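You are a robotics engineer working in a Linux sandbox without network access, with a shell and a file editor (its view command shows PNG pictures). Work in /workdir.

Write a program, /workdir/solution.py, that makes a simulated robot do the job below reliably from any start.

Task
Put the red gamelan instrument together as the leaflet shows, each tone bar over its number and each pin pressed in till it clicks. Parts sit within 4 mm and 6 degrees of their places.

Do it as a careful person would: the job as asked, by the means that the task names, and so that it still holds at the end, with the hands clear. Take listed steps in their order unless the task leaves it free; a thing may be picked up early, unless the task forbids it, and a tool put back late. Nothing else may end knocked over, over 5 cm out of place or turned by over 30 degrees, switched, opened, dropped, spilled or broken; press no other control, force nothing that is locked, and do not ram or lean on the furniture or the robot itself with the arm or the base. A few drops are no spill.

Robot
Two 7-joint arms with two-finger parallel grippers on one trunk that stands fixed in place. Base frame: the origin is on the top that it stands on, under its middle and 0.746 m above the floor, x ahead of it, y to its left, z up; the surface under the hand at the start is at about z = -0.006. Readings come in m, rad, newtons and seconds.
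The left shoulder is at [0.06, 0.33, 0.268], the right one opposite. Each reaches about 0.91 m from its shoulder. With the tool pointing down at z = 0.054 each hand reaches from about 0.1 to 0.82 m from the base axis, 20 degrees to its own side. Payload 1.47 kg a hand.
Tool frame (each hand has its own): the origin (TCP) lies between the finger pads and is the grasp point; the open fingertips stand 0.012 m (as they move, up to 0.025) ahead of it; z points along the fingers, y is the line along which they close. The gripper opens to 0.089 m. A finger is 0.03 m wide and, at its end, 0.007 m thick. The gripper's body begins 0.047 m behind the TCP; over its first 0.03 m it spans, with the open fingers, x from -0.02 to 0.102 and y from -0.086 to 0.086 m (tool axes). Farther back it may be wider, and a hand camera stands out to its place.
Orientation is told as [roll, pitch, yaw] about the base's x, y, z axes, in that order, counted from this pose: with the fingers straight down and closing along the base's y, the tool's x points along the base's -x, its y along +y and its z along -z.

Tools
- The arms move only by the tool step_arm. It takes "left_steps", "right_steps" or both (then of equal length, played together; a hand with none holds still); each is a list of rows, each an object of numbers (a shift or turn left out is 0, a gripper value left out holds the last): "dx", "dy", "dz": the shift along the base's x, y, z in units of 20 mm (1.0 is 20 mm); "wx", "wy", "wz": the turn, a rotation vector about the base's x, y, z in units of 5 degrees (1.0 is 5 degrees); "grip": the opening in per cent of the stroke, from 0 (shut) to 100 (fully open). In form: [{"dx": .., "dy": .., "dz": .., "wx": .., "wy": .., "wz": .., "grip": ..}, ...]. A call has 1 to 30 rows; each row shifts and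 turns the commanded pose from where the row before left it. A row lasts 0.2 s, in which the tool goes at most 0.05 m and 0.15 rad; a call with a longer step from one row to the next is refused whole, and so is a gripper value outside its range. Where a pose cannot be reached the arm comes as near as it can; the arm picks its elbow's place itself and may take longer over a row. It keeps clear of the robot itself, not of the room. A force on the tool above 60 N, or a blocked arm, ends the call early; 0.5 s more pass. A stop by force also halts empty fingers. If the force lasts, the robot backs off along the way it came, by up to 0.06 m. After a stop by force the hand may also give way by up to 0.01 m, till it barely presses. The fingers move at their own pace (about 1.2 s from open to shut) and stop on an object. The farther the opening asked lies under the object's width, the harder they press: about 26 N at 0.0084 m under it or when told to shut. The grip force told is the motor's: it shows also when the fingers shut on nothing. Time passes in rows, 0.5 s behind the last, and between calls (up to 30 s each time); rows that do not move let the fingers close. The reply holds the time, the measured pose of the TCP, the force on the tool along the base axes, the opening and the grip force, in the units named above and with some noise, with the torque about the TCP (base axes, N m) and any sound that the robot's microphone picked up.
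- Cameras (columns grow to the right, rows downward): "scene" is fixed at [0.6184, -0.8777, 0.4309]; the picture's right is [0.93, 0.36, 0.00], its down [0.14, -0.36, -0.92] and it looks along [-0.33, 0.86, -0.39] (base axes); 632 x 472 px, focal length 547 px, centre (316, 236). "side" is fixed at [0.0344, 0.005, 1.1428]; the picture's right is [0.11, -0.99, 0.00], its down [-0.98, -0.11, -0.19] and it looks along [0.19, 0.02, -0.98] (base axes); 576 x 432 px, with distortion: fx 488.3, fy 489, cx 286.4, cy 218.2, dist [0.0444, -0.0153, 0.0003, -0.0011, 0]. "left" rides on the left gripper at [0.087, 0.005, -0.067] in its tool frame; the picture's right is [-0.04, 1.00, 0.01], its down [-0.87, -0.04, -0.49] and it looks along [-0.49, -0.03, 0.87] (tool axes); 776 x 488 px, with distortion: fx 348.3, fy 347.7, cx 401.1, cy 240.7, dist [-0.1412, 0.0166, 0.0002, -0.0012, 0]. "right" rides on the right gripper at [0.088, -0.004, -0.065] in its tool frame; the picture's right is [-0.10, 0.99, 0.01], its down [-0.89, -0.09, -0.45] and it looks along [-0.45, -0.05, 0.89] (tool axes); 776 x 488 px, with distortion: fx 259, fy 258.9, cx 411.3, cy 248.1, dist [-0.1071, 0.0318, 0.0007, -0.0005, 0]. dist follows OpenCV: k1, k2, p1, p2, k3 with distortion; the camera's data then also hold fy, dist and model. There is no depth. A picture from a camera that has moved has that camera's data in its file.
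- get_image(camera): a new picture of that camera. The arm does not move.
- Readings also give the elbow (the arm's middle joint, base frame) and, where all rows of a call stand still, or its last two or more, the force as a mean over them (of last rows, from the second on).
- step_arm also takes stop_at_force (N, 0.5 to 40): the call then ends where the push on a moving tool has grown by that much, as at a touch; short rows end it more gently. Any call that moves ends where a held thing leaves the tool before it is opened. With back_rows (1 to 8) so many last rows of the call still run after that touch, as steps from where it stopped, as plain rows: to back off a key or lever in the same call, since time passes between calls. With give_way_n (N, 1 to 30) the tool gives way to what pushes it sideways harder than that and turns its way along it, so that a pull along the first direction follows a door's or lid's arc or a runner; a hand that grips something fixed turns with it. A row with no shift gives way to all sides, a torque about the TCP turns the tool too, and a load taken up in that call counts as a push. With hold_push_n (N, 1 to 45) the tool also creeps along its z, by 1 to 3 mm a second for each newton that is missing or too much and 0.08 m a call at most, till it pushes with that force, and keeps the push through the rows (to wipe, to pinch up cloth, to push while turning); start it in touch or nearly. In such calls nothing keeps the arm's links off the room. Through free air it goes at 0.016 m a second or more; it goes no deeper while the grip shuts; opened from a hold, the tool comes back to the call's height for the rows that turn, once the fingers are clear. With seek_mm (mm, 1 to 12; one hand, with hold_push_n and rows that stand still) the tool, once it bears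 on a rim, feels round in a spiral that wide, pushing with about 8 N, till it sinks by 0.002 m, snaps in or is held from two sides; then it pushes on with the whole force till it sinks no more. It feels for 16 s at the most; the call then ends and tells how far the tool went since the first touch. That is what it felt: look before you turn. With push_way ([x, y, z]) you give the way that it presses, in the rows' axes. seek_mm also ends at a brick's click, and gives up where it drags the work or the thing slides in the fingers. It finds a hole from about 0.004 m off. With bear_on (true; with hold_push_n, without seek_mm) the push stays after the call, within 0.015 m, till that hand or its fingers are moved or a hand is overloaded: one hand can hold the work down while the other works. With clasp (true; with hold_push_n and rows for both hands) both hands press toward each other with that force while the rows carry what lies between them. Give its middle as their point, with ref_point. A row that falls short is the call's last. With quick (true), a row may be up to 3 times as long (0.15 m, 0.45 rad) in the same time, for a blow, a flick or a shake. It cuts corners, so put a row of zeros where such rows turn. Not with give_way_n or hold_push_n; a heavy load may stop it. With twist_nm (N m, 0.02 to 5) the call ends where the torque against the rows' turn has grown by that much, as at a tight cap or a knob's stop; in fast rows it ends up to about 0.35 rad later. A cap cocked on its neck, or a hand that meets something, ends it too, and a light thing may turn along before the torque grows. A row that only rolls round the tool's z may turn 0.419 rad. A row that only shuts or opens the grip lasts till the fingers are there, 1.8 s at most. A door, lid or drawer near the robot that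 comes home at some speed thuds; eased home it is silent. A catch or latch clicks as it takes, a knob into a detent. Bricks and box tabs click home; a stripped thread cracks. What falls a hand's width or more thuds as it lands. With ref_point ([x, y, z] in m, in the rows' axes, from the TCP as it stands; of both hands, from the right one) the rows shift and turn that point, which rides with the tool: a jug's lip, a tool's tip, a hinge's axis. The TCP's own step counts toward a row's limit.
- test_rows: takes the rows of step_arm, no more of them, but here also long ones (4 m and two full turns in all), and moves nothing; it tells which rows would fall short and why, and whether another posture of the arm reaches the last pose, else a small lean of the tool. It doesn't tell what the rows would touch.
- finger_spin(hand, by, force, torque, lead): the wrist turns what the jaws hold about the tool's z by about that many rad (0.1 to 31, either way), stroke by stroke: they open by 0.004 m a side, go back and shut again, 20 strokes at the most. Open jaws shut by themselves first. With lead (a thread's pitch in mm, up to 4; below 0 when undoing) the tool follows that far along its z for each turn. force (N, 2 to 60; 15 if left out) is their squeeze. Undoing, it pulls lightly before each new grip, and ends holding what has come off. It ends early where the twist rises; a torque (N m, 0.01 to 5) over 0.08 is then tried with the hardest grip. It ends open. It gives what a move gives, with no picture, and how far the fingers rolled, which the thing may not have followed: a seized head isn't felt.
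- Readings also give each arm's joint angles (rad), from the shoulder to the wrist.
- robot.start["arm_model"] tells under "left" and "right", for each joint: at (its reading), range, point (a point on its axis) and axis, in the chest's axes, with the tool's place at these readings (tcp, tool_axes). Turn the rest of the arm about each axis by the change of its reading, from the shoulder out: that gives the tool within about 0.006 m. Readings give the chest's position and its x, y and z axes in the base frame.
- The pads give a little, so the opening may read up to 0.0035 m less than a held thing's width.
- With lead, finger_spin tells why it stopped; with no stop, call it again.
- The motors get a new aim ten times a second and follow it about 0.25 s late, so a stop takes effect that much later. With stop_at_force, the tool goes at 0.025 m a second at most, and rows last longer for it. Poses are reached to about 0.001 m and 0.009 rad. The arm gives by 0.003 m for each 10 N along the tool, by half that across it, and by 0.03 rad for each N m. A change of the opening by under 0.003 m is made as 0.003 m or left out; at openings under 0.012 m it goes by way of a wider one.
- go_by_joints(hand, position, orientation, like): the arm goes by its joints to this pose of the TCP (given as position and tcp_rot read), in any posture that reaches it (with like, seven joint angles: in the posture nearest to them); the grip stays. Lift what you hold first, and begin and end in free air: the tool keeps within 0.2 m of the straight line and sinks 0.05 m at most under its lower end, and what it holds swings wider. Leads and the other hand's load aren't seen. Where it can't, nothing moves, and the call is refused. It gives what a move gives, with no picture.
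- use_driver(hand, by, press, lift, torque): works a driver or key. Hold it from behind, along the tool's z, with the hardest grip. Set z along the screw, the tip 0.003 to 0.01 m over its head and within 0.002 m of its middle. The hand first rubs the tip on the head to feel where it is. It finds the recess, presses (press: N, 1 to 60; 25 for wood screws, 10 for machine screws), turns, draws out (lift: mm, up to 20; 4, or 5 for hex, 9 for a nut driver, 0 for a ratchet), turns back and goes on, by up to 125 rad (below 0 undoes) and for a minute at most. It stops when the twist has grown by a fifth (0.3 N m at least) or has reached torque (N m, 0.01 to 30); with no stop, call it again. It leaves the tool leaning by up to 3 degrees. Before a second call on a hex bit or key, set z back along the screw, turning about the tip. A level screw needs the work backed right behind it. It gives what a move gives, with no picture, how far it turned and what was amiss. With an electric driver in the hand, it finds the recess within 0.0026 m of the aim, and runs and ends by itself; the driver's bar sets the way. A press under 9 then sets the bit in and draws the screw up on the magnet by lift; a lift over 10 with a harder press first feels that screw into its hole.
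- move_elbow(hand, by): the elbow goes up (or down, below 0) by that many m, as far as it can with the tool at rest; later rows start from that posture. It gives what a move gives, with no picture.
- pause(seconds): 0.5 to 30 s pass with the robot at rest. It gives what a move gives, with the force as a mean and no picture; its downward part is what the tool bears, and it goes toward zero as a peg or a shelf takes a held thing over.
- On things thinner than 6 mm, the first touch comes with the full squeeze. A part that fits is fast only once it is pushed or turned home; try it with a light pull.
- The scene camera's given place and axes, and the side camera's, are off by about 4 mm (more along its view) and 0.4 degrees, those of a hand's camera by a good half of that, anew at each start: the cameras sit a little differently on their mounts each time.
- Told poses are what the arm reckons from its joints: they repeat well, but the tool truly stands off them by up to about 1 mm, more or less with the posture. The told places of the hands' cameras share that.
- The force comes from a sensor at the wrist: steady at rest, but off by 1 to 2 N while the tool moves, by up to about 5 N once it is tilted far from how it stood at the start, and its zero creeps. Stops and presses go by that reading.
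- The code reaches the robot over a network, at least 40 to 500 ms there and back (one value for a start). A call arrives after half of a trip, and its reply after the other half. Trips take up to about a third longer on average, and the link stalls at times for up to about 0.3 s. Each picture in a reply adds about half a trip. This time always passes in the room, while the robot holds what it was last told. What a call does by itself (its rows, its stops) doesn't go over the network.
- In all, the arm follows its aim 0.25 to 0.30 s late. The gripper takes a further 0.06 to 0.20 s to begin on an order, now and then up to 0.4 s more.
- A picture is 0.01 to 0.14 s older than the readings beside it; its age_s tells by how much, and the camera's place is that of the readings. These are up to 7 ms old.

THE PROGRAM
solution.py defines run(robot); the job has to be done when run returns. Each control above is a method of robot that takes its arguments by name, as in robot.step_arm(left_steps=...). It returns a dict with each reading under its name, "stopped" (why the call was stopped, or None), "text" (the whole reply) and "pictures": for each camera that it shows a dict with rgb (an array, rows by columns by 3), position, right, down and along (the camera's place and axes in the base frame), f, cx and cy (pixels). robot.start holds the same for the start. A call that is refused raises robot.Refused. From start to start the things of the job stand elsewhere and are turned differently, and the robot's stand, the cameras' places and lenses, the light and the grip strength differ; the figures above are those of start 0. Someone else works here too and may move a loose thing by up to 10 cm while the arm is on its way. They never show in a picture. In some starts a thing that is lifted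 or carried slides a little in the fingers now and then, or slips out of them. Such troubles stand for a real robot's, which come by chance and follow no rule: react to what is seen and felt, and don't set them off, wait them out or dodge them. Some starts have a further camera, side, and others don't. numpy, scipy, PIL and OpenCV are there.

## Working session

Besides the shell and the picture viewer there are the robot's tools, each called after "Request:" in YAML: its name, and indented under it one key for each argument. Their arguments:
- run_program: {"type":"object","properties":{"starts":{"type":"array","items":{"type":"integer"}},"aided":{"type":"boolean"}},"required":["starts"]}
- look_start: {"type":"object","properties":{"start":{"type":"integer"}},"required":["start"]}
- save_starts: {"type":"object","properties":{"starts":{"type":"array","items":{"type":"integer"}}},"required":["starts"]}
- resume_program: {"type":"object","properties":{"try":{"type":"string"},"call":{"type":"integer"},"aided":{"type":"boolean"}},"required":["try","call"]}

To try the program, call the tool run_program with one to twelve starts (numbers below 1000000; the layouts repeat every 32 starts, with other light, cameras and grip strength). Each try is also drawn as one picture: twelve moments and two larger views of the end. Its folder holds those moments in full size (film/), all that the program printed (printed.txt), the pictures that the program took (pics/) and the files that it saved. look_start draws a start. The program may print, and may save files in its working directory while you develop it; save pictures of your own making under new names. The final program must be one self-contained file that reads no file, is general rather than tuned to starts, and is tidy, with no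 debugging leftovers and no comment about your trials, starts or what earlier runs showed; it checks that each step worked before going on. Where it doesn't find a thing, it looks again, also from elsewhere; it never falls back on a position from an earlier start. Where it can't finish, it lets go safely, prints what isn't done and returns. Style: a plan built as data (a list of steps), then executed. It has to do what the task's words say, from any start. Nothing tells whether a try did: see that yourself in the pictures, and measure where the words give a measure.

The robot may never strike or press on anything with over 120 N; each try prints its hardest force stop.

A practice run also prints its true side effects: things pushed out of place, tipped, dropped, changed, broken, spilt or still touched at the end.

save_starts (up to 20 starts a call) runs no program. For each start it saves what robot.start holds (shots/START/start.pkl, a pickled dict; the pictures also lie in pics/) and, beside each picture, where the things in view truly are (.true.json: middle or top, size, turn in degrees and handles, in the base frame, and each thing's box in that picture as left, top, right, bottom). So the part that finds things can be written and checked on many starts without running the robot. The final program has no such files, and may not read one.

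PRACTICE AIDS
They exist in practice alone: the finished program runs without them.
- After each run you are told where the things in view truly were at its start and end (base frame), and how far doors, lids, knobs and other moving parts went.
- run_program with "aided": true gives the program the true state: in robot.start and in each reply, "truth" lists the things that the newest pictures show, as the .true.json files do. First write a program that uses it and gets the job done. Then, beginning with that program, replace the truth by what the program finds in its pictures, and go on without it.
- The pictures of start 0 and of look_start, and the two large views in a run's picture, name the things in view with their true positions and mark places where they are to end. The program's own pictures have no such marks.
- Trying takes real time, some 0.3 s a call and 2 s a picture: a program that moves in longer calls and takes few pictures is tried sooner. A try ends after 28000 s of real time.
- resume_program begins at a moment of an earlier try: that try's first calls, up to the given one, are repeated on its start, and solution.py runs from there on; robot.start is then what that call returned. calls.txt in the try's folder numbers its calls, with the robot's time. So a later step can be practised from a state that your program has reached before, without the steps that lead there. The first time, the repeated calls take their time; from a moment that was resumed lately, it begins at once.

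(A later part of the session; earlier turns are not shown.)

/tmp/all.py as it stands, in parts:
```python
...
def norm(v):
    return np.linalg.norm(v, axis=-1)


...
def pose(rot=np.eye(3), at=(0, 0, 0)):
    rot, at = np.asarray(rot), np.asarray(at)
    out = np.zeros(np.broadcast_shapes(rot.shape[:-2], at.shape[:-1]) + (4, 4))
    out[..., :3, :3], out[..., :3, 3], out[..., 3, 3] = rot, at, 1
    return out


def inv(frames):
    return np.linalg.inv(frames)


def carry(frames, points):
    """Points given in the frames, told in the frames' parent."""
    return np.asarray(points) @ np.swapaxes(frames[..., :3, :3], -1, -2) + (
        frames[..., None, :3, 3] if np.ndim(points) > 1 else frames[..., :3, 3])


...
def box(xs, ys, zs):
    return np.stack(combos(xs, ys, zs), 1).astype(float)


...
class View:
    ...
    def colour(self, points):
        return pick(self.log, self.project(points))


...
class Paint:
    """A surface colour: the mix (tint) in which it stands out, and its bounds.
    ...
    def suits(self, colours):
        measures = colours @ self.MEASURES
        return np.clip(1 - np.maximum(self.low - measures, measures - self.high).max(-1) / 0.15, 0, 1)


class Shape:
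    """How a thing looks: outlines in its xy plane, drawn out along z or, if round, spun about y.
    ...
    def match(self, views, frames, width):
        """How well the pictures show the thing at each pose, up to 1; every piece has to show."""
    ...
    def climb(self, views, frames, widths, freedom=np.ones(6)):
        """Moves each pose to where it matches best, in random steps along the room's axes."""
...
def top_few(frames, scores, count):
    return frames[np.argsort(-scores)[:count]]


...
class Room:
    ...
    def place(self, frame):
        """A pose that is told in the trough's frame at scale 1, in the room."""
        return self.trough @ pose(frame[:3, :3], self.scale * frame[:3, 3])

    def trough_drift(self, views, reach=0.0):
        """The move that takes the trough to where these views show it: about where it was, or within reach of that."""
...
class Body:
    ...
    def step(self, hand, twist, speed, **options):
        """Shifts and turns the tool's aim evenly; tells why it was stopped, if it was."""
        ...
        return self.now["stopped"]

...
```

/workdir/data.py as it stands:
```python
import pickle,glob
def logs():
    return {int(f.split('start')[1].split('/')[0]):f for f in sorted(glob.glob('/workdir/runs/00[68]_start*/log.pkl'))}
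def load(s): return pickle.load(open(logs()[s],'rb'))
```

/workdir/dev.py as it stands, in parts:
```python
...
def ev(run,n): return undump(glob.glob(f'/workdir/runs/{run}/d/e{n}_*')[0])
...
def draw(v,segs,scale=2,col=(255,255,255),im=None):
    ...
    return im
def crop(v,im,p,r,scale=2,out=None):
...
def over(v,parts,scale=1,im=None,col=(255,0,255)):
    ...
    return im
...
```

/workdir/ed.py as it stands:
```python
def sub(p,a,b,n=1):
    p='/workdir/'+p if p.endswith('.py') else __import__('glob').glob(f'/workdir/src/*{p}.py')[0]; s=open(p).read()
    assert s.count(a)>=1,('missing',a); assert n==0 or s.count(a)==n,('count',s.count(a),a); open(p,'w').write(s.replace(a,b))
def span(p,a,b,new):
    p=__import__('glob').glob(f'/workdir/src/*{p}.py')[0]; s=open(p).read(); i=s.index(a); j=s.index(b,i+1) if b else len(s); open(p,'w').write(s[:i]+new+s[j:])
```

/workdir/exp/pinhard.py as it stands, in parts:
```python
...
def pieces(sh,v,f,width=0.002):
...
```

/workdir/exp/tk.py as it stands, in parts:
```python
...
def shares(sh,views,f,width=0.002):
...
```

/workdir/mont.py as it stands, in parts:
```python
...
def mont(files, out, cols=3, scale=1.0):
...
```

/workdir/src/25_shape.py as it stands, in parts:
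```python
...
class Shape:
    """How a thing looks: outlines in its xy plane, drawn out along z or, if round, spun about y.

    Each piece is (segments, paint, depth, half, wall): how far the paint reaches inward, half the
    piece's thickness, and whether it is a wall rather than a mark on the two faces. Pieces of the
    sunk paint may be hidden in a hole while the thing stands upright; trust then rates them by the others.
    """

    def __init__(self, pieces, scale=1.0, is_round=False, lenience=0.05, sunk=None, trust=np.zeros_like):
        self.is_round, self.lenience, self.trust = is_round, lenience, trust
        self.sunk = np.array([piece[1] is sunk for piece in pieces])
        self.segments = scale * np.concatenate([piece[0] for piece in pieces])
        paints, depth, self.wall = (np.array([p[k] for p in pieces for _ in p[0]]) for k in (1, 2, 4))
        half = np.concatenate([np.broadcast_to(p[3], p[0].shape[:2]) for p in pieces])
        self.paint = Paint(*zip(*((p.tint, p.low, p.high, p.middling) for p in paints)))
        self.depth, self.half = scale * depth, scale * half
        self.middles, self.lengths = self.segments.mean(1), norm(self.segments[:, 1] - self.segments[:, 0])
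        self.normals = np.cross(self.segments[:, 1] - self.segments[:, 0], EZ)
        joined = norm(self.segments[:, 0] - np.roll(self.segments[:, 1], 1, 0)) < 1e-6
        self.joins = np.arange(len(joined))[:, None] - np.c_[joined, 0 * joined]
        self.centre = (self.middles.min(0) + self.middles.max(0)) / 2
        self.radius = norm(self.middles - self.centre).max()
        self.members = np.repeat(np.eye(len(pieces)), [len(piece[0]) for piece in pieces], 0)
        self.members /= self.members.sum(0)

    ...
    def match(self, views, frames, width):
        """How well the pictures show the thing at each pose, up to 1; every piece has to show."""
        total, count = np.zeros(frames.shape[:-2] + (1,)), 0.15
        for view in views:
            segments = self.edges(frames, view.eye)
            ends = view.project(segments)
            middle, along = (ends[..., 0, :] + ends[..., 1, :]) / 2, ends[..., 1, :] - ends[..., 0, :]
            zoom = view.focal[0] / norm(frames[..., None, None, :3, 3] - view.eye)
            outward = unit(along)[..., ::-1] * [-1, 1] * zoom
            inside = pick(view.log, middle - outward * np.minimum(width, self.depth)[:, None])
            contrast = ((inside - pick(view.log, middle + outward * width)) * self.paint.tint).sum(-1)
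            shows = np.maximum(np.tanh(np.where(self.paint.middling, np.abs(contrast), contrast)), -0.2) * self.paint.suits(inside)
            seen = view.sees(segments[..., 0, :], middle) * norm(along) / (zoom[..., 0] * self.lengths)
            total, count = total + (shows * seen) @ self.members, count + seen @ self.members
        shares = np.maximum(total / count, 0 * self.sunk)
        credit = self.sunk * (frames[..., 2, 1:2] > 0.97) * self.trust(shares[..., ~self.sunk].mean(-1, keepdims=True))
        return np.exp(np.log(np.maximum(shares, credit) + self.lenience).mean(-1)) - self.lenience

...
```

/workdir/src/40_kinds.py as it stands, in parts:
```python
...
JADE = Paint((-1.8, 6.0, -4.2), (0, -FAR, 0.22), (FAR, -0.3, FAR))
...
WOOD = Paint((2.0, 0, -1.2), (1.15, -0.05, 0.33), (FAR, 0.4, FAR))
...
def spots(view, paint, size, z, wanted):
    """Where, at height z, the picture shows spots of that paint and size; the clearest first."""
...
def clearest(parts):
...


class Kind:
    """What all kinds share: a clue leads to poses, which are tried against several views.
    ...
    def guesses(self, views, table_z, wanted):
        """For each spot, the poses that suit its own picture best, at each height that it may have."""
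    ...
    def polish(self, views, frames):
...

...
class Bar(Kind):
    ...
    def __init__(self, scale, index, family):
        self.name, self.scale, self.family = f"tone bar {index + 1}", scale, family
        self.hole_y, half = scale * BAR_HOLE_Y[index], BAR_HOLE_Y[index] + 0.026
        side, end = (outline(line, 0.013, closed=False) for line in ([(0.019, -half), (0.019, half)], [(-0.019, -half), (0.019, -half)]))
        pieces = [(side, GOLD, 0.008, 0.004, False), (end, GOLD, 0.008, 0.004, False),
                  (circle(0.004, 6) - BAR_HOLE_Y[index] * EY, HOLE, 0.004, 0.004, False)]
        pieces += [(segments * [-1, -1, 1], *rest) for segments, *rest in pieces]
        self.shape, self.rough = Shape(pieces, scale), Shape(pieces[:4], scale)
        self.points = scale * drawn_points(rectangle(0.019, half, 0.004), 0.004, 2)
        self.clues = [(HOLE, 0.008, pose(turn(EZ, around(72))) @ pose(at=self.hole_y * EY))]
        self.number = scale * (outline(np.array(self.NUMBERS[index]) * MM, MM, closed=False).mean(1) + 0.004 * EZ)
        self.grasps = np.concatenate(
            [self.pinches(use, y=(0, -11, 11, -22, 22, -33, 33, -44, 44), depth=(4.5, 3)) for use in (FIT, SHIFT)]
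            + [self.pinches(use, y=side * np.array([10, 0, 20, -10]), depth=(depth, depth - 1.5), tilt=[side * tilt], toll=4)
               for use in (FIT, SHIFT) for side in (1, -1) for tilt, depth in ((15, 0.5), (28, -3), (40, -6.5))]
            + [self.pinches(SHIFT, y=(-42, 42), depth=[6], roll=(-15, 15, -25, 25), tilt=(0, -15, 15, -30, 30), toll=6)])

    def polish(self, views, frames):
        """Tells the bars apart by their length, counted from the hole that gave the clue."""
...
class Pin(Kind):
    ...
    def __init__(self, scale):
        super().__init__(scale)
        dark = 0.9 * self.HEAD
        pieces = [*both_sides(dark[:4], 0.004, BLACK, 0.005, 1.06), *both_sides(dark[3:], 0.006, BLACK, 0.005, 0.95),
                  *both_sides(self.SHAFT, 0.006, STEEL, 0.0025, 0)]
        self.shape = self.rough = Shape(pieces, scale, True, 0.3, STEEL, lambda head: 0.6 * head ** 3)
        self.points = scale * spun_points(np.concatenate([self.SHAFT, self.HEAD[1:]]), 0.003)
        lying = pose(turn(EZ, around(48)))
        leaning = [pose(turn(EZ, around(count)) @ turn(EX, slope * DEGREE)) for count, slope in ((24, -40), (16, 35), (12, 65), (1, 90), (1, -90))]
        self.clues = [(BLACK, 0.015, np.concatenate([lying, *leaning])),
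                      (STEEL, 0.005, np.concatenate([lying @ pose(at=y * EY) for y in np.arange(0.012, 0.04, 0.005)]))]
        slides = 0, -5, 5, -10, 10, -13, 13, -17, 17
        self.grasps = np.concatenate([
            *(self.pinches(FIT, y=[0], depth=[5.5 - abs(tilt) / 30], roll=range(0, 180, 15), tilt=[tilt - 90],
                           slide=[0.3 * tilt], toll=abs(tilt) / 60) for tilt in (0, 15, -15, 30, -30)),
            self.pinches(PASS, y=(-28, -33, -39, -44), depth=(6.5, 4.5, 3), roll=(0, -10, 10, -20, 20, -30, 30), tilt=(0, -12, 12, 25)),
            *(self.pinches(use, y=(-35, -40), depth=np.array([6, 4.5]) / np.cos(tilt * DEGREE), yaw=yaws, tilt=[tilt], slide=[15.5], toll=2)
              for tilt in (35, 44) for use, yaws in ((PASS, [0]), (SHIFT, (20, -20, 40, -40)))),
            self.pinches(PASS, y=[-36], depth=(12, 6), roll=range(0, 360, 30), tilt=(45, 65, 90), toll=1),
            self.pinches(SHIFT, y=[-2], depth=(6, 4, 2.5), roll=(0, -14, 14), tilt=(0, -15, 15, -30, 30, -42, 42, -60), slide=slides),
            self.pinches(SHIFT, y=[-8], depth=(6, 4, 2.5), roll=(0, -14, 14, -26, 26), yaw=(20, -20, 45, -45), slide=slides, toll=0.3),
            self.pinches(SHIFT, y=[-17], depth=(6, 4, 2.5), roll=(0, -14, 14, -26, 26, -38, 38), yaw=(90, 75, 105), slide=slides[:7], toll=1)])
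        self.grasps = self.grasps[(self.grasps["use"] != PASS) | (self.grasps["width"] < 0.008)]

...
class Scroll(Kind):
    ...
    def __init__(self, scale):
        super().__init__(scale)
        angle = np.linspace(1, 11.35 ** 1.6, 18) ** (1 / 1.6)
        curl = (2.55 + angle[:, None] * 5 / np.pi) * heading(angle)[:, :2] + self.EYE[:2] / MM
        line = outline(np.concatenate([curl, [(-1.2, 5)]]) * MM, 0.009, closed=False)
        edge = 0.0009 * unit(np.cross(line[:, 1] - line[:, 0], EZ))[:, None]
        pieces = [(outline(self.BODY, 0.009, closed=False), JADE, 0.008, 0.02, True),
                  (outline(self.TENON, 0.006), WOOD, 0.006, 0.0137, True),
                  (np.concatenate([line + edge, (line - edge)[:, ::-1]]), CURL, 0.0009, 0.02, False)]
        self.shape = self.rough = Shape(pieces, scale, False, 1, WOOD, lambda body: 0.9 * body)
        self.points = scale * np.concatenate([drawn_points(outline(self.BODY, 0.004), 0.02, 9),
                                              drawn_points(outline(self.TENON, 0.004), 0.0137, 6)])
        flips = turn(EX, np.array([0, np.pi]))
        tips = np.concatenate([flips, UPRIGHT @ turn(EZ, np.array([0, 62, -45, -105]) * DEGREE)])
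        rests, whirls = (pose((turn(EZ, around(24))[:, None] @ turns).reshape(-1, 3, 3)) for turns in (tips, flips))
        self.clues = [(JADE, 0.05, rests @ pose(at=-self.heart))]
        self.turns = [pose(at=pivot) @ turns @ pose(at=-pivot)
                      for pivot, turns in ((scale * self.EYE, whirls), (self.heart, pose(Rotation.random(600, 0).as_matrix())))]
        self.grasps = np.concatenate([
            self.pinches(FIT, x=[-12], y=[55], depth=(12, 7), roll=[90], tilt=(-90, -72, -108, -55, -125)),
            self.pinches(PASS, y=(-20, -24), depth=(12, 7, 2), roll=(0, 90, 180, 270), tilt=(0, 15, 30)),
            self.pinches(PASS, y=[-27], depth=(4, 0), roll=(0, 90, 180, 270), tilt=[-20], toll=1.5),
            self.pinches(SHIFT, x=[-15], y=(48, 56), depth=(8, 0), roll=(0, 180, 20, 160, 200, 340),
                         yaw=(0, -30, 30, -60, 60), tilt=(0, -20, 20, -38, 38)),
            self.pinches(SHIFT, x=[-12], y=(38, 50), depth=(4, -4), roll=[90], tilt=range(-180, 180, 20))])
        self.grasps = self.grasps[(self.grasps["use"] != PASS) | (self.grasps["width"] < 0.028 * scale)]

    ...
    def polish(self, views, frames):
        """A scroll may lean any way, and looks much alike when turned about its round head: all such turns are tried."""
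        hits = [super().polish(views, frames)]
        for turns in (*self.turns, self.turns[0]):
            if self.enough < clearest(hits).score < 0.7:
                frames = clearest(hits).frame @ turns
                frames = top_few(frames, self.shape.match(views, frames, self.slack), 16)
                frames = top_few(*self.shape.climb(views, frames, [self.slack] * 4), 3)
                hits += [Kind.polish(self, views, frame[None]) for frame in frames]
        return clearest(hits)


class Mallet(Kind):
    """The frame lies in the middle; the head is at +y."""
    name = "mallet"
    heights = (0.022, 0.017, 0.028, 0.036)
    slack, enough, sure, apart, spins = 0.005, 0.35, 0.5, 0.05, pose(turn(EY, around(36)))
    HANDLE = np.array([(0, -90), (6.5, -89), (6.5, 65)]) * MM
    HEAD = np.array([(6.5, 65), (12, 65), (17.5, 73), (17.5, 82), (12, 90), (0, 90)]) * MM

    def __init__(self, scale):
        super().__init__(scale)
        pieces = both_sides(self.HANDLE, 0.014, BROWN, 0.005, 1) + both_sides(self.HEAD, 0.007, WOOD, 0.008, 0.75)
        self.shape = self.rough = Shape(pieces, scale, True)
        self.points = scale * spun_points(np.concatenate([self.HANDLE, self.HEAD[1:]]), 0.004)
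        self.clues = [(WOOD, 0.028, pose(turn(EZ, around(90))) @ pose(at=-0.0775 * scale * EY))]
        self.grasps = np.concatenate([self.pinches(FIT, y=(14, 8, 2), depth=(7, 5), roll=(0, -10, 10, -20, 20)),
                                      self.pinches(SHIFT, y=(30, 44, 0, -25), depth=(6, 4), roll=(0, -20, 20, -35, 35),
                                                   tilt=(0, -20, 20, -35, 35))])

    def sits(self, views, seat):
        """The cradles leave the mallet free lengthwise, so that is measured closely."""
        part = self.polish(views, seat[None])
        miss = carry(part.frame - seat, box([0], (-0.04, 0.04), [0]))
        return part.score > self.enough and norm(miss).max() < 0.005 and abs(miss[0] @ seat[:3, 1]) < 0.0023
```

```bash
cd /workdir && cat > /tmp/a.py <<'E'
from dev import *
np.set_printoptions(precision=2); ims=[]
for r,e in (('016_start26',15),('020_start4',123),('020_start4',140),('020_start3',125)):
    c=ev(r,e); kind,views,_,cen=c['args'][:4]; z=c['job'].room.table_z
    w=lambda p:norm((p-cen)[...,:2])<0.07
    print(r,e,[len(spots(v,JADE,0.05,z+0.035,w)) for v in views],[round(float(kind.shape.match(views,f,kind.slack).max()),2) for f in kind.guesses(views,z,w)])
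    for v in views[::2]:
        ims.append(crop(v,draw(v,np.zeros((1,2,3)),1),cen,0.07,1,200))
        ims.append(crop(v,cv2.applyColorMap(np.clip(JADE.suits(v.log)*255,0,255).astype(np.uint8),cv2.COLORMAP_VIRIDIS),cen,0.07,1,200))
        ims.append(crop(v,cv2.applyColorMap(np.clip(v.log@JADE.tint*50,0,255).astype(np.uint8),cv2.COLORMAP_VIRIDIS),cen,0.07,1,200))
        print('   ',v.colour(cen+np.array([[0,0,0.015],[0.06,0,0],[0,0.06,0]]))@Paint.MEASURES)
mont(ims,'v/a.png',6)
E
./py /tmp/a.py | tr -d '\n' | sed 's/0[12][06]_/\n&/g; s/  */ /g'
```

```text
016_start26 15 [1, 1, 1] [0.35, 0.38, 0.3] [[ 1.51 -0.64 0.41] [ 1.3 -0.7 0.25] [ 1.34 -0.59 0.23]] [[ 1.44 -0.55 0.22] [ 1.7 0.01 0.1 ] [ 1.45 -0.63 0.23]]
020_start4 123 [1, 1, 1] [0.26, 0.29, 0.31] [[ 1.59 -0.5 0.12] [ 1.19 -0.11 0.41] [ 1.58 -0.48 0.11]] [[ 1.53 -0.43 0.32] [ 1.54 -0.52 0.11] [ 1.43 -0.48 0.14]]
020_start4 140 [1, 1, 1] [0.28, 0.47, 0.33] [[ 1.44 -0.52 0.53] [ 1.6 -0.51 0.12] [ 0.97 0.9 -0.11]] [[ 1.44 -0.45 0.47] [ 1.48 -0.45 0.1 ] [ 0.93 0.72 -0.04]]
020_start3 125 [1, 1, 1] [0.31, 0.3, 0.24] [[ 1.24 0.03 0.7 ] [ 1.39 -0.3 -0.01] [ 1.54 -0.32 -0.03]] [[ 1.48 -0.63 0.38] [ 1.4 -0.17 0.08] [ 1.51 -0.42 -0.04]]
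```

View /workdir/v/a.png

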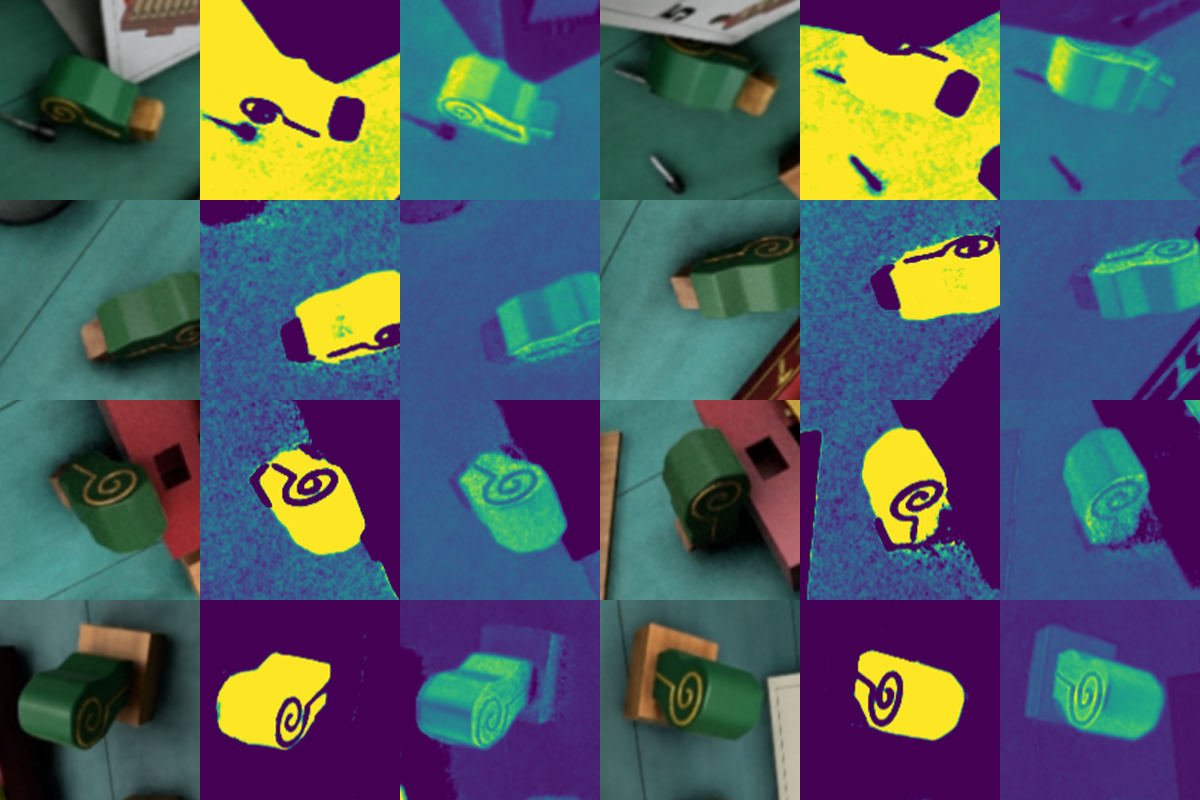

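```bash
cd /workdir && cat > /tmp/e.py <<'E'
from ed import *
sub('shape','credit = self.sunk * (frames[..., 2, 1:2] > 0.97) * self.trust(shares[..., ~self.sunk].mean(-1, keepdims=True))','credit = self.sunk * self.trust(shares[..., ~self.sunk].mean(-1, keepdims=True), frames[..., 2, 1:2])')
sub('shape','trust=np.zeros_like','trust=lambda others, up: 0')
sub('shape','''sunk paint may be hidden in a hole while the thing stands upright; trust then rates them by the others.''','''sunk paint may be hidden while the thing stands up; trust rates them by the others and by how upright it is.''')
sub('kinds','lambda head: 0.6 * head ** 3','lambda head, up: 0.6 * head ** 3 * (up > 0.97)')
sub('kinds','''        self.shape = self.rough = Shape(pieces, scale, False, 1, WOOD, lambda body: 0.9 * body)
''','''        self.shape, self.rough = (Shape(some, scale, False, 1, WOOD, lambda body, up: 0.9 * body * (up > 0.7)) for some in (pieces, pieces[:2]))
''')
span('kinds','        self.turns = [pose(at=pivot)','        self.grasps','''        self.tumbles = pose(at=self.heart) @ pose(Rotation.random(1200, 0).as_matrix()) @ pose(at=-self.heart)
        self.whirls = pose(at=scale * self.EYE) @ whirls @ pose(at=-scale * self.EYE)
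''')
span('kinds','        """A scroll may lean any way','\n\nclass Mallet','''        """A scroll may lean any way, and looks much alike when whirled about its round head: all such turns are tried."""
        hits = [super().polish(views, frames)]
        frames, scores = self.rough.climb(views, frames, [self.slack] * 4)
        frame = frames[scores.argmax()]
        for turns in (self.tumbles, self.whirls, self.tumbles, self.whirls):
            if scores.max() > 0.3 and clearest(hits).score < 0.7:
                frames = top_few(frame @ turns, self.rough.match(views, frame @ turns, 1.3 * self.slack), 24)
                frames, _ = self.rough.climb(views, frames, np.geomspace(1.3, 0.6, 5) * self.slack)
                frames = top_few(*self.shape.climb(views, frames, [0.6 * self.slack]), 4)
                hits += [Kind.polish(self, views, frame[None]) for frame in frames]
                frame = clearest(hits).frame
        return clearest(hits)
''')
E
PYTHONPATH=. python3 /tmp/e.py; export FRESH=1; (./py exp/scrollset.py 0 > /tmp/s0 & sleep 1; ./py exp/scrollset.py 1 > /tmp/s1; wait); cat /tmp/s0 /tmp/s1 | grep -v "close  | 0.[678][0-9] up -*0.00 err [01]\.[0-9] [0-9]s"
```

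```text
15:0 3 over   | 0.72 up -0.00 err 0.9 | 0.59 up 1.00 err 1.3 12s
15:15 3 over   | 0.71 up -0.00 err 0.6 | 0.33 up 0.51 err 2.1 14s
15:15 134 close  | 0.58 up 0.45 err 1.6 5s
15:15 139 close  | 0.61 up 0.43 err 1.0 5s
16:15 3 over   | 0.72 up -0.00 err 0.2 | 0.31 up 0.50 err 1.5 11s
16:15 15 over   | 0.29 up 0.56 err 29.2 15s
16:15 16 over   | 0.48 up 0.46 err 1.4 6s
16:15 17 close  | 0.51 up 0.46 err 0.8 5s
16:15 21 close  | 0.48 up 0.47 err 0.5 5s
16:26 3 over   | 0.70 up -0.00 err 1.4 | 0.60 up -0.15 err 11.9 | 0.30 up 0.95 ? [565 399  68] | 0.24 up 0.76 ? [  68 -406   35] 33s
16:26 15 close  | 0.64 up -0.30 err 1.1 5s
18:12 3 over   | 0.79 up 0.00 err 0.8 | 0.73 up 0.00 err 1.8 6s
18:24 3 over   | 0.71 up -0.00 err 2.6 | 0.50 up 0.00 err 2.4 19s
20:1 3 over   | 0.74 up -0.00 err 0.8 | 0.61 up 1.00 err 2.6 22s
20:1 109 close  | 0.66 up 1.00 err 1.8 5s
20:1 116 close  | 0.62 up 0.47 err 1.7 4s
20:4 3 over   | 0.75 up -0.00 err 1.2 | 0.42 up 1.00 err 1.9 | 0.26 up 0.77 ? [415 487  45] 24s
20:4 123 close  | 0.57 up 0.46 err 1.0 5s
20:4 129 over   | 0.40 up 1.00 err 1.6 19s
20:4 130 close  | 0.52 up 1.00 err 1.8 4s
20:4 137 close  | 0.59 up 0.75 err 1.7 5s
20:4 139 over   | 0.63 up 0.76 err 1.2 | 0.30 up 0.88 ? [690 248  59] | 0.23 up -0.00 ? [ 466 -137   25] 36s
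20:4 140 close  | 0.58 up 0.75 err 1.2 5s
20:4 145 close  | 0.62 up 0.75 err 1.6 5s
15:12 3 over   | 0.78 up -0.00 err 0.9 | 0.73 up -0.00 err 1.5 4s
15:30 3 over   | 0.67 up 1.00 err 1.7 | 0.54 up 1.00 err 2.9 14s
15:30 133 close  | 0.56 up 1.00 err 3.0 5s
15:30 135 close  | 0.50 up 1.00 err 1.2 4s
15:30 136 over   | 0.55 up 1.00 err 1.0 | 0.52 up 1.00 err 1.0 22s
15:30 137 close  | 0.54 up 1.00 err 2.2 6s
15:30 142 close  | 0.50 up 1.00 err 1.5 5s
15:30 143 close  | 0.57 up 1.00 err 2.4 5s
15:30 144 over   | 0.60 up 1.00 err 1.6 | 0.52 up 1.00 err 2.4 19s
15:30 145 close  | 0.49 up 1.00 err 2.2 6s
16:22 3 over   | 0.64 up 0.00 err 0.9 | 0.56 up 0.00 err 0.3 21s
16:22 6 close  | 0.56 up -0.00 err 0.7 3s
16:30 3 over   | 0.66 up 1.00 err 1.5 | 0.52 up 1.00 err 2.6 17s
16:30 6 close  | 0.64 up 1.00 err 2.0 5s
16:30 14 close  | 0.63 up 1.00 err 1.7 4s
18:0 3 over   | 0.68 up -0.00 err 1.2 | 0.60 up 1.00 err 1.4 14s
18:14 3 over   | 0.83 up 0.00 err 2.3 | 0.46 up 1.00 err 0.9 12s
18:14 118 close  | 0.57 up 1.00 err 1.6 4s
20:3 3 over   | 0.74 up 0.00 err 1.1 | 0.45 up 0.94 err 6.5 5s
20:3 117 over   | 0.38 up 0.79 err 13.7 7s
20:3 118 close  | 0.58 up 1.00 err 1.9 5s
20:3 119 over   | 0.40 up 0.99 err 8.9 3s
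20:3 120 close  | 0.61 up 1.00 err 1.7 5s
20:3 122 over   | 0.41 up 0.95 err 10.6 8s
20:3 124 over   | 0.47 up 0.97 err 5.6 5s
20:3 125 close  | 0.62 up 1.00 err 1.5 5s
20:5 3 over   | 0.70 up 0.00 err 1.8 | 0.66 up 0.00 err 1.0 23s
```

```bash
cd /workdir && cat > /tmp/a.py <<'E'
from dev import *
np.set_printoptions(precision=1); ims=[]
import re
for r in sorted(glob.glob('runs/01[5-9]*')+glob.glob('runs/02*')):
  for l in open(r+'/log.txt'):
    if m:=re.search(r'sits e(\d+) lay the mallet',l):
        c=ev(r[5:],m.group(1)); step,views=c['args']; room=c['job'].room; seat=room.place(step.seat); d=room.trough_drift(views)
        p=step.kind.polish(views,seat[None]); t=[x for x in c['truth'] if 'mallet' in x['name']][0]
        print(r[5:],m.group(1),'score',round(float(p.score),2),'seen',carry(inv(seat),p.frame[:3,3])*1e3,'drift',carry(inv(seat)@d,seat[:3,3])*1e3,'true',carry(inv(seat),t['centre'])*1e3,t['tilt'],'ends',(carry(p.frame-d@seat,box([0],(-.04,.04),[0]))*1e3).ravel())
        if '020_start4' in r and len(ims)<6:
            for v in views: ims.append(crop(v,over(v,[p],3),p.centre,0.11,3,380))
mont(ims,'v/a.png',3)
E
./py /tmp/a.py
```

```text
016_start15 35 score 0.68 seen [1.3 2.  1.8] drift [0.1 0.1 0. ] true [0.5 2.  0.7] 0 ends [-1.1 -1.9  2.8 -1.4 -1.9  0.8]
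016_start15 37 score 0.6 seen [0.4 1.7 1.7] drift [-0.3  1.2  0. ] true [0.4 1.9 0.7] 0 ends [-0.6 -0.5  1.8 -0.9 -0.5  1.6]
016_start22 41 score 0.59 seen [ 0.4 -3.5 -1.8] drift [-0.1  0.2  0. ] true [ 0.1 -2.3  0.1] 0 ends [-0.7  3.6  0.7 -1.1  3.7 -4.3]
016_start26 29 score 0.61 seen [0.2 1.4 1.2] drift [-0.2  0.4 -0. ] true [-0.6  0.8  0.4] 0 ends [-0.1 -1.   2.1 -1.  -0.9  0.4]
016_start26 31 score 0.65 seen [ 0.4 -0.1  1.4] drift [-0.   0.1  0. ] true [-0.3  0.4  0.5] 0 ends [-0.2  0.2  1.4 -0.7  0.2  1.5]
016_start30 27 score 0.41 seen [-0.3  0.2  4.4] drift [-0.1  0.2  0. ] true [ 0.3 -2.4  0.1] 0 ends [ 0.2 -0.   4.2  0.3 -0.   4.5]
018_start14 128 score 0.67 seen [0.2 0.  2.7] drift [ 0.2 -0.2  0. ] true [-0.2  1.   0.9] 0 ends [ 0.1 -0.2  2.4  0.  -0.2  2.9]
020_start1 126 score 0.68 seen [0.1 0.3 1.6] drift [-0.3  0.1 -0. ] true [0.2 1.3 0.6] 0 ends [-0.3 -0.1  1.6 -0.3 -0.1  1.6]
020_start3 143 score 0.57 seen [-0.1 -0.5  1.7] drift [-0.  -0.2 -0. ] true [0.1 0.3 0.7] 0 ends [ 0.1  0.4  1.5 -0.1  0.3  1.9]
020_start4 160 score 0.43 seen [-0.2  4.9  2.4] drift [-0.1  1.3 -0. ] true [-0.   0.1 -0.6] 9 ends [ 0.1 -3.6  1.5  0.2 -3.6  3.2]
020_start4 162 score 0.42 seen [0.  5.2 2.5] drift [-0.1  1.1 -0. ] true [-0.   0.1 -0.6] 9 ends [ 0.1 -4.1  1.6 -0.1 -4.   3.4]
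020_start4 172 score 0.59 seen [-0.9 -2.5  1.6] drift [-0.1 -1.4  0. ] true [-1.   0.1 -0.6] 7 ends [0.6 1.1 1.  0.8 1.1 2.3]
```

View /workdir/v/a.png

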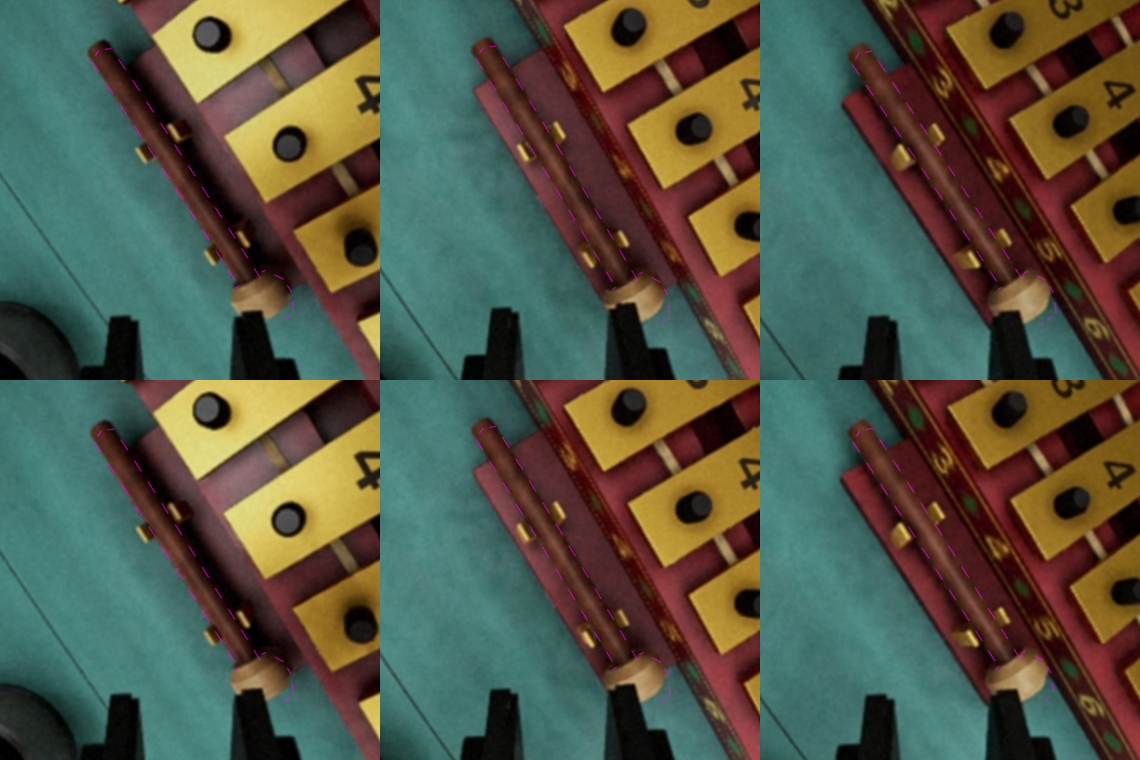

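```bash
cd /workdir && ./py exp/pk.py 020_start1:88 020_start4:97 101; ./lg 020_start1 458 469 | grep -v "go p"; ./lg 020_start4 500 540 | grep -v "go p"
```

```text
020_start1:88 <pin [553.821 227.169   1.102] 0.93> true [] table -6.1 sc 0.958 axis [ 0.132 -0.991 -0.   ] lean 10.0 tcp [548.565 237.916  22.595]
020_start4:97 <pin [437.492  42.135   6.593] 0.90> true [(array([439.,  41.,   6.]), -85.0)] table -1.1 sc 1.019 axis [-0.107  0.994 -0.   ] lean 0.0 tcp [432.517  40.729  25.089]
101 <pin [437.214  42.031   6.593] 0.90> true [(array([439.,  41.,   6.]), -85.0)] table -1.1 sc 1.019 axis [-0.095  0.995  0.   ] lean 0.0 tcp [432.224  40.683  25.089]
[459 835s] l st [10.1 -67.9 -25.8] p [595.3 179.4 173.7] F [0.5 0.4 -1.4] w 14.7
[461 837s] l st [-15.9 -68. -11.9] p [579.3 111.3 159.5] F [0.9 0.7 -2.7] w 14.7
[462 837s] take_stock e86 pin 0.07 -> <pin [553.8 227.2 1.1] 0.93> (1.3s)
[462 837s] choose e87 <pin [553.8 227.2 1.1] 0.93> -> Way(3.1 left use 1 c 0.9 w 5 o 17) (1.1s)
[462 837s] >> pick_up e88 <pin [553.8 227.2 1.1] 0.93> Way(3.1 left use 1 c 0.9 w 5 o 17)
[463 841s] l st [0. 0. 12.7] p [579.3 111.5 172.8] F [0.7 0.7 -2.9] w 14.7
[465 845s] l st [0 0 0] p [540.4 236.7 172.1] F [0. 0.8 0.1] w 14.7
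[466 850s] l st [-0.4 0.1 -100.3] sf=6.0 p [539.9 236.4 71.4] F [0.1 0.8 -0.1] w 14.7
[468 853s] l st [8.7 1.5 -48.8] sf=4.0 p [549.2 238.3 27.6] F [-0.3 1.1 -0.4] w 14.7 TOUCH
[469 856s] l st [-8.5 -1.6 49.3] sf=20 p [540.2 235.5 76.3] F [0.1 0.9 -0.4] w 14.7
[469 856s] !! pick_up e88 the fingers did not get hold of the pin
[469 856s] !! carry_out e85 the fingers did not get hold of the pin
[500 1116s] l st [24.5 -68.2 -10.1] p [411. 2.6 186.9] F [-0.1 -0.1 0.4] w 0.0
[502 1119s] l st [-19.8 -59.1 -10.8] p [391.3 -56.1 177.3] F [-0.1 -0.3 0.2] w 0.0
[503 1119s] take_stock e95 pin 0.07 -> <pin [437.5 42.1 6.6] 0.90> (1.1s)
[503 1119s] choose e96 <pin [437.5 42.1 6.6] 0.90> -> Way(12.2 left use 2 c 1.8 w 51 o 57) (2.6s)
[503 1119s] >> pick_up e97 <pin [437.5 42.1 6.6] 0.90> Way(12.2 left use 2 c 1.8 w 51 o 57)
[504 1125s] l st [0. 0. 8.2] p [390.6 -55.7 184.9] F [-0.2 -0.2 0.3] w 0.0
[506 1129s] l st [0 0 0] p [433. 40.6 186.1] F [0.1 -0.1 -0.1] w 56.8
[507 1135s] l st [-0.5 0.1 -111. ] sf=6.0 p [432.5 40.5 75.4] F [0. 0. 0.1] w 56.8
[509 1138s] l st [0. 0.2 -50.3] sf=4.0 p [432.9 40.4 45.5] F [0.3 -0.2 1.2] w 56.8 TOUCH
[510 1141s] l st [-0. 0.1 50. ] sf=20 p [432.6 40.6 95.8] F [-0.1 -0.1 -0.1] w 56.8
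[510 1141s] !! pick_up e97 the fingers did not get hold of the pin
[510 1141s] !! carry_out e94 the fingers did not get hold of the pin
[511 1142s] l st [0. 0. 89.7] p [432.8 41.2 184.9] F [-0.1 0. -0.1] w 56.8
[511 1142s] >> carry_out e98 press in the pin of tone bar 7
[514 1147s] l st [16.8 -70. -12.5] p [406.6 8.1 187.9] F [-0.2 -0.1 0.1] w 56.8
[516 1150s] l st [-16.6 -65.6 -12.1] p [389.6 -57.7 175.8] F [-0.2 0. 0.3] w 56.8
[517 1150s] take_stock e99 pin 0.07 -> <pin [437.2 42. 6.6] 0.90> <pin [412.8 -19.7 20.7] 0.44> (1.2s)
[517 1150s] choose e100 <pin [437.2 42. 6.6] 0.90> -> Way(14.0 left use 2 c 1.8 w 51 o 63) (3.1s)
[517 1150s] >> pick_up e101 <pin [437.2 42. 6.6] 0.90> Way(14.0 left use 2 c 1.8 w 51 o 63)
[518 1157s] l st [0. 0. 9.7] p [390. -57.6 185.2] F [-0.2 -0.1 0.2] w 56.8
[520 1160s] l st [0 0 0] p [432.5 41. 185.5] F [0. -0.2 0.1] w 62.8
[521 1166s] l st [-0.3 -0.3 -110.4] sf=6.0 p [432.2 40.6 75.7] F [0.1 -0.1 0.2] w 62.8
[523 1170s] l st [0. 0.1 -50.6] sf=4.0 p [432.5 40.4 25.3] F [0. -0.1 0.1] w 62.8
[524 1172s] l st [0 0 0] p [432.4 40.5 25.3] F [-0.2 -0.1 0.4] w 50.8
[525 1174s] l st [0. 0. 30.] sf=40 p [432.3 40.7 54.9] F [0. -0.1 -0.1] w 50.8
[526 1176s] l st [0. 0. 130.6] p [432.3 40.8 185.8] F [0. 0.1 -0.1] w 50.8
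[526 1176s] >> set_down e102 left
[528 1180s] !! set_down e102 the pin slipped
[528 1180s] !! carry_out e98 the pin slipped
[529 1182s] l st [0 0 0] p [268.1 -72.2 186.4] F [-0.1 -0.1 0.2] w 0.0
[529 1182s] >> carry_out e103 press in the pin of tone bar 7
[533 1188s] l st [-27. -73.5 -16.4] p [190.6 -76.8 187.8] F [-0.2 -0.2 0.2] w 0.0
[535 1191s] l st [22.1 -60.9 10.7] p [212.6 -137.7 197.9] F [-0.3 0.1 0.1] w 0.0
[536 1191s] take_stock e104 pin 0.07 -> (0.3s)
[536 1191s] take_stock e105 pin 0.2 -> (0.4s)
[540 1200s] l st [13.1 -73.9 -27.2] p [620.8 199.4 199.6] F [-0.1 -0.1 0.1] w 0.0
```

View /workdir/v/a.png

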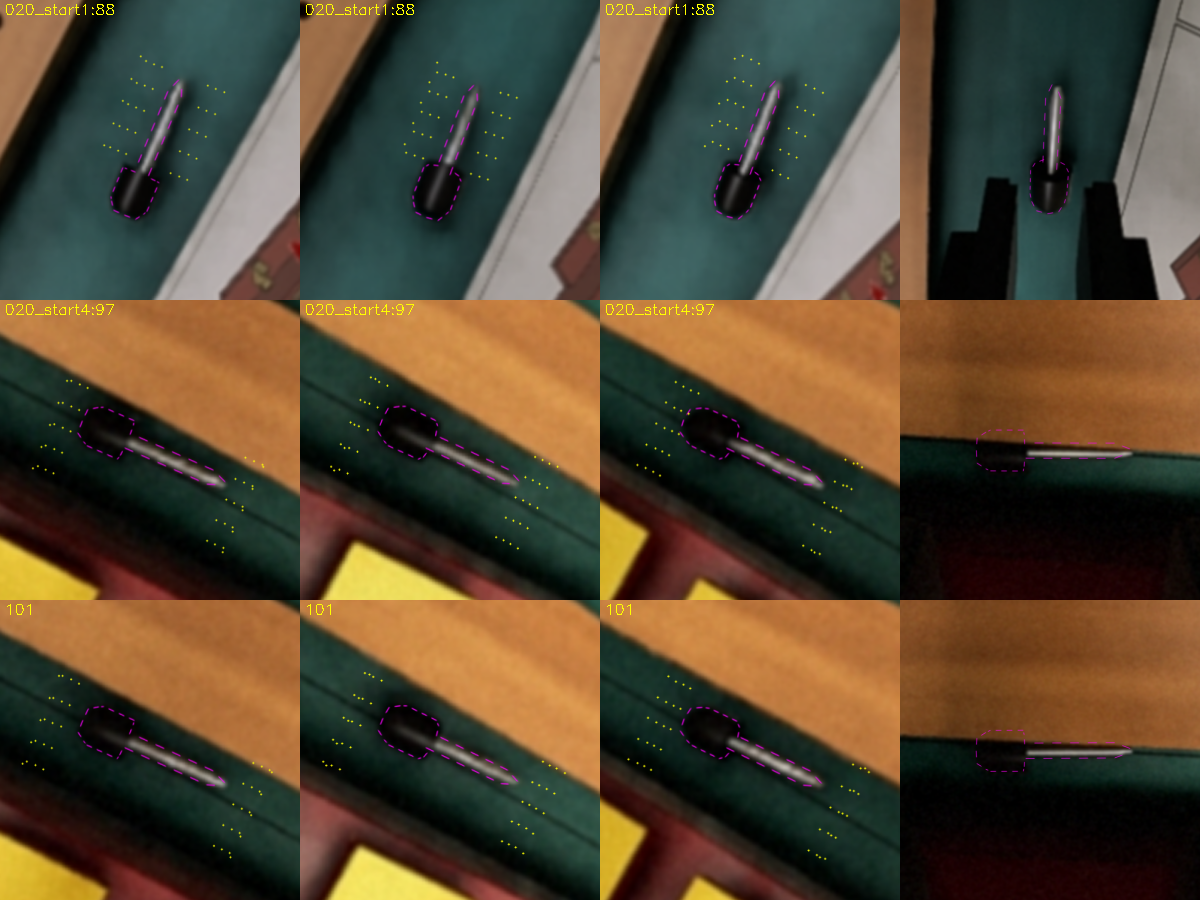

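```bash
cd /workdir && ./lg 020_start4 526 529 300; grep -h "^52[78] " -A3 runs/020_start4/texts.txt | cut -c1-400; grep "slipped" runs/*/log.txt | grep -v carry_out | cut -c1-120; ./evl 020_start4 536 600 | head -8
```

```text
[526 1176s] l st [0. 0. 130.6] p [432.3 40.8 185.8] F [0. 0.1 -0.1] w 50.8
[526 1176s] >> set_down e102 left
[527 1178s] r go p [216. -485.6 560. ] F [0.7 0.2 -0.2] w 14.8
[528 1180s] l go p [260.2 -75.8 186.6] F [-4.6 -2.3 0.4] w 17.9 stopped: stopped (left hand): the held thing left the tool; the commanded pose is now the measured one heard: thud, thud, thud, thud
[528 1180s] !! set_down e102 the pin slipped
[528 1180s] !! carry_out e98 the pin slipped
[529 1182s] l st [0 0 0] p [268.1 -72.2 186.4] F [-0.1 -0.1 0.2] w 0.0
[529 1182s] >> carry_out e103 press in the pin of tone bar 7
528 time: 1180.5
left_position: [0.2602, -0.0758, 0.1866]
left_tcp_rot: [0.007, -0.004, -2.623]
left_contact_force: [-4.6, -2.3, 0.4]
runs/011_start12/log.txt:[82 147s] !! insert e17 the tone bar 2 slipped out of the fingers
runs/011_start2/log.txt:[507 972s] !! set_down e126 the pin slipped out of the fingers
runs/011_start2/log.txt:[603 1145s] !! pick_up e150 the pin slipped out of the fingers
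runs/013_start0/log.txt:[194 363s] !! pick_up e45 the tone bar 4 slipped
runs/013_start0/log.txt:[800 1439s] !! hand_over e134 the pin slipped
runs/013_start12/log.txt:[209 396s] !! pick_up e42 the tone bar 1 slipped
runs/013_start2/log.txt:[128 246s] !! pick_up e29 the tone bar 4 slipped
runs/013_start2/log.txt:[210 390s] !! pick_up e50 the tone bar 6 slipped
runs/013_start2/log.txt:[644 1105s] !! set_down e120 the pin slipped
runs/013_start9/log.txt:[174 396s] !! pick_up e43 the tone bar 6 slipped
runs/013_start9/log.txt:[229 515s] !! set_down e58 the tone bar 7 slipped
runs/013_start9/log.txt:[321 693s] !! pick_up e77 the pin slipped
runs/013_start9/log.txt:[753 1502s] !! set_down e124 the pin slipped
runs/018_start0/log.txt:[117 252s] !! pick_up e23 the tone bar 2 slipped
runs/018_start0/log.txt:[462 920s] !! pick_up e92 the pin slipped
runs/018_start0/log.txt:[583 1170s] !! hand_over e116 the pin slipped
runs/018_start12/log.txt:[1034 1739s] !! pick_up e173 the pin slipped
runs/018_start12/log.txt:[1634 2611s] !! pick_up e255 the tone bar 6 slipped
runs/020_start4/log.txt:[528 1180s] !! set_down e102 the pin slipped
[536 1191s] take_stock e104 pin 0.07 ->
[536 1191s] take_stock e105 pin 0.2 ->
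[543 1202s] take_stock e106 pin 0.07 ->
[549 1211s] take_stock e107 pin 0.07 ->
[584 1270s] take_stock e108 pin -> <pin [-44 104 7.8] 0.77> <pin [53 -23 18 ] 0.41> <pin [-5.3 -54 93] 0.40> <pin [23 259 64] 0.38> <pin [418 136 23] 
[591 1290s] take_stock e109 pin 0.07 -> <pin [-43 104 6.6] 0.91>
[591 1290s] choose e110 <pin [-43 104 6.6] 0.91> -> Way(4.8 left use 1 c 0.9 w 5 o 12)
[600 1313s] >> hand_over e112 left
```

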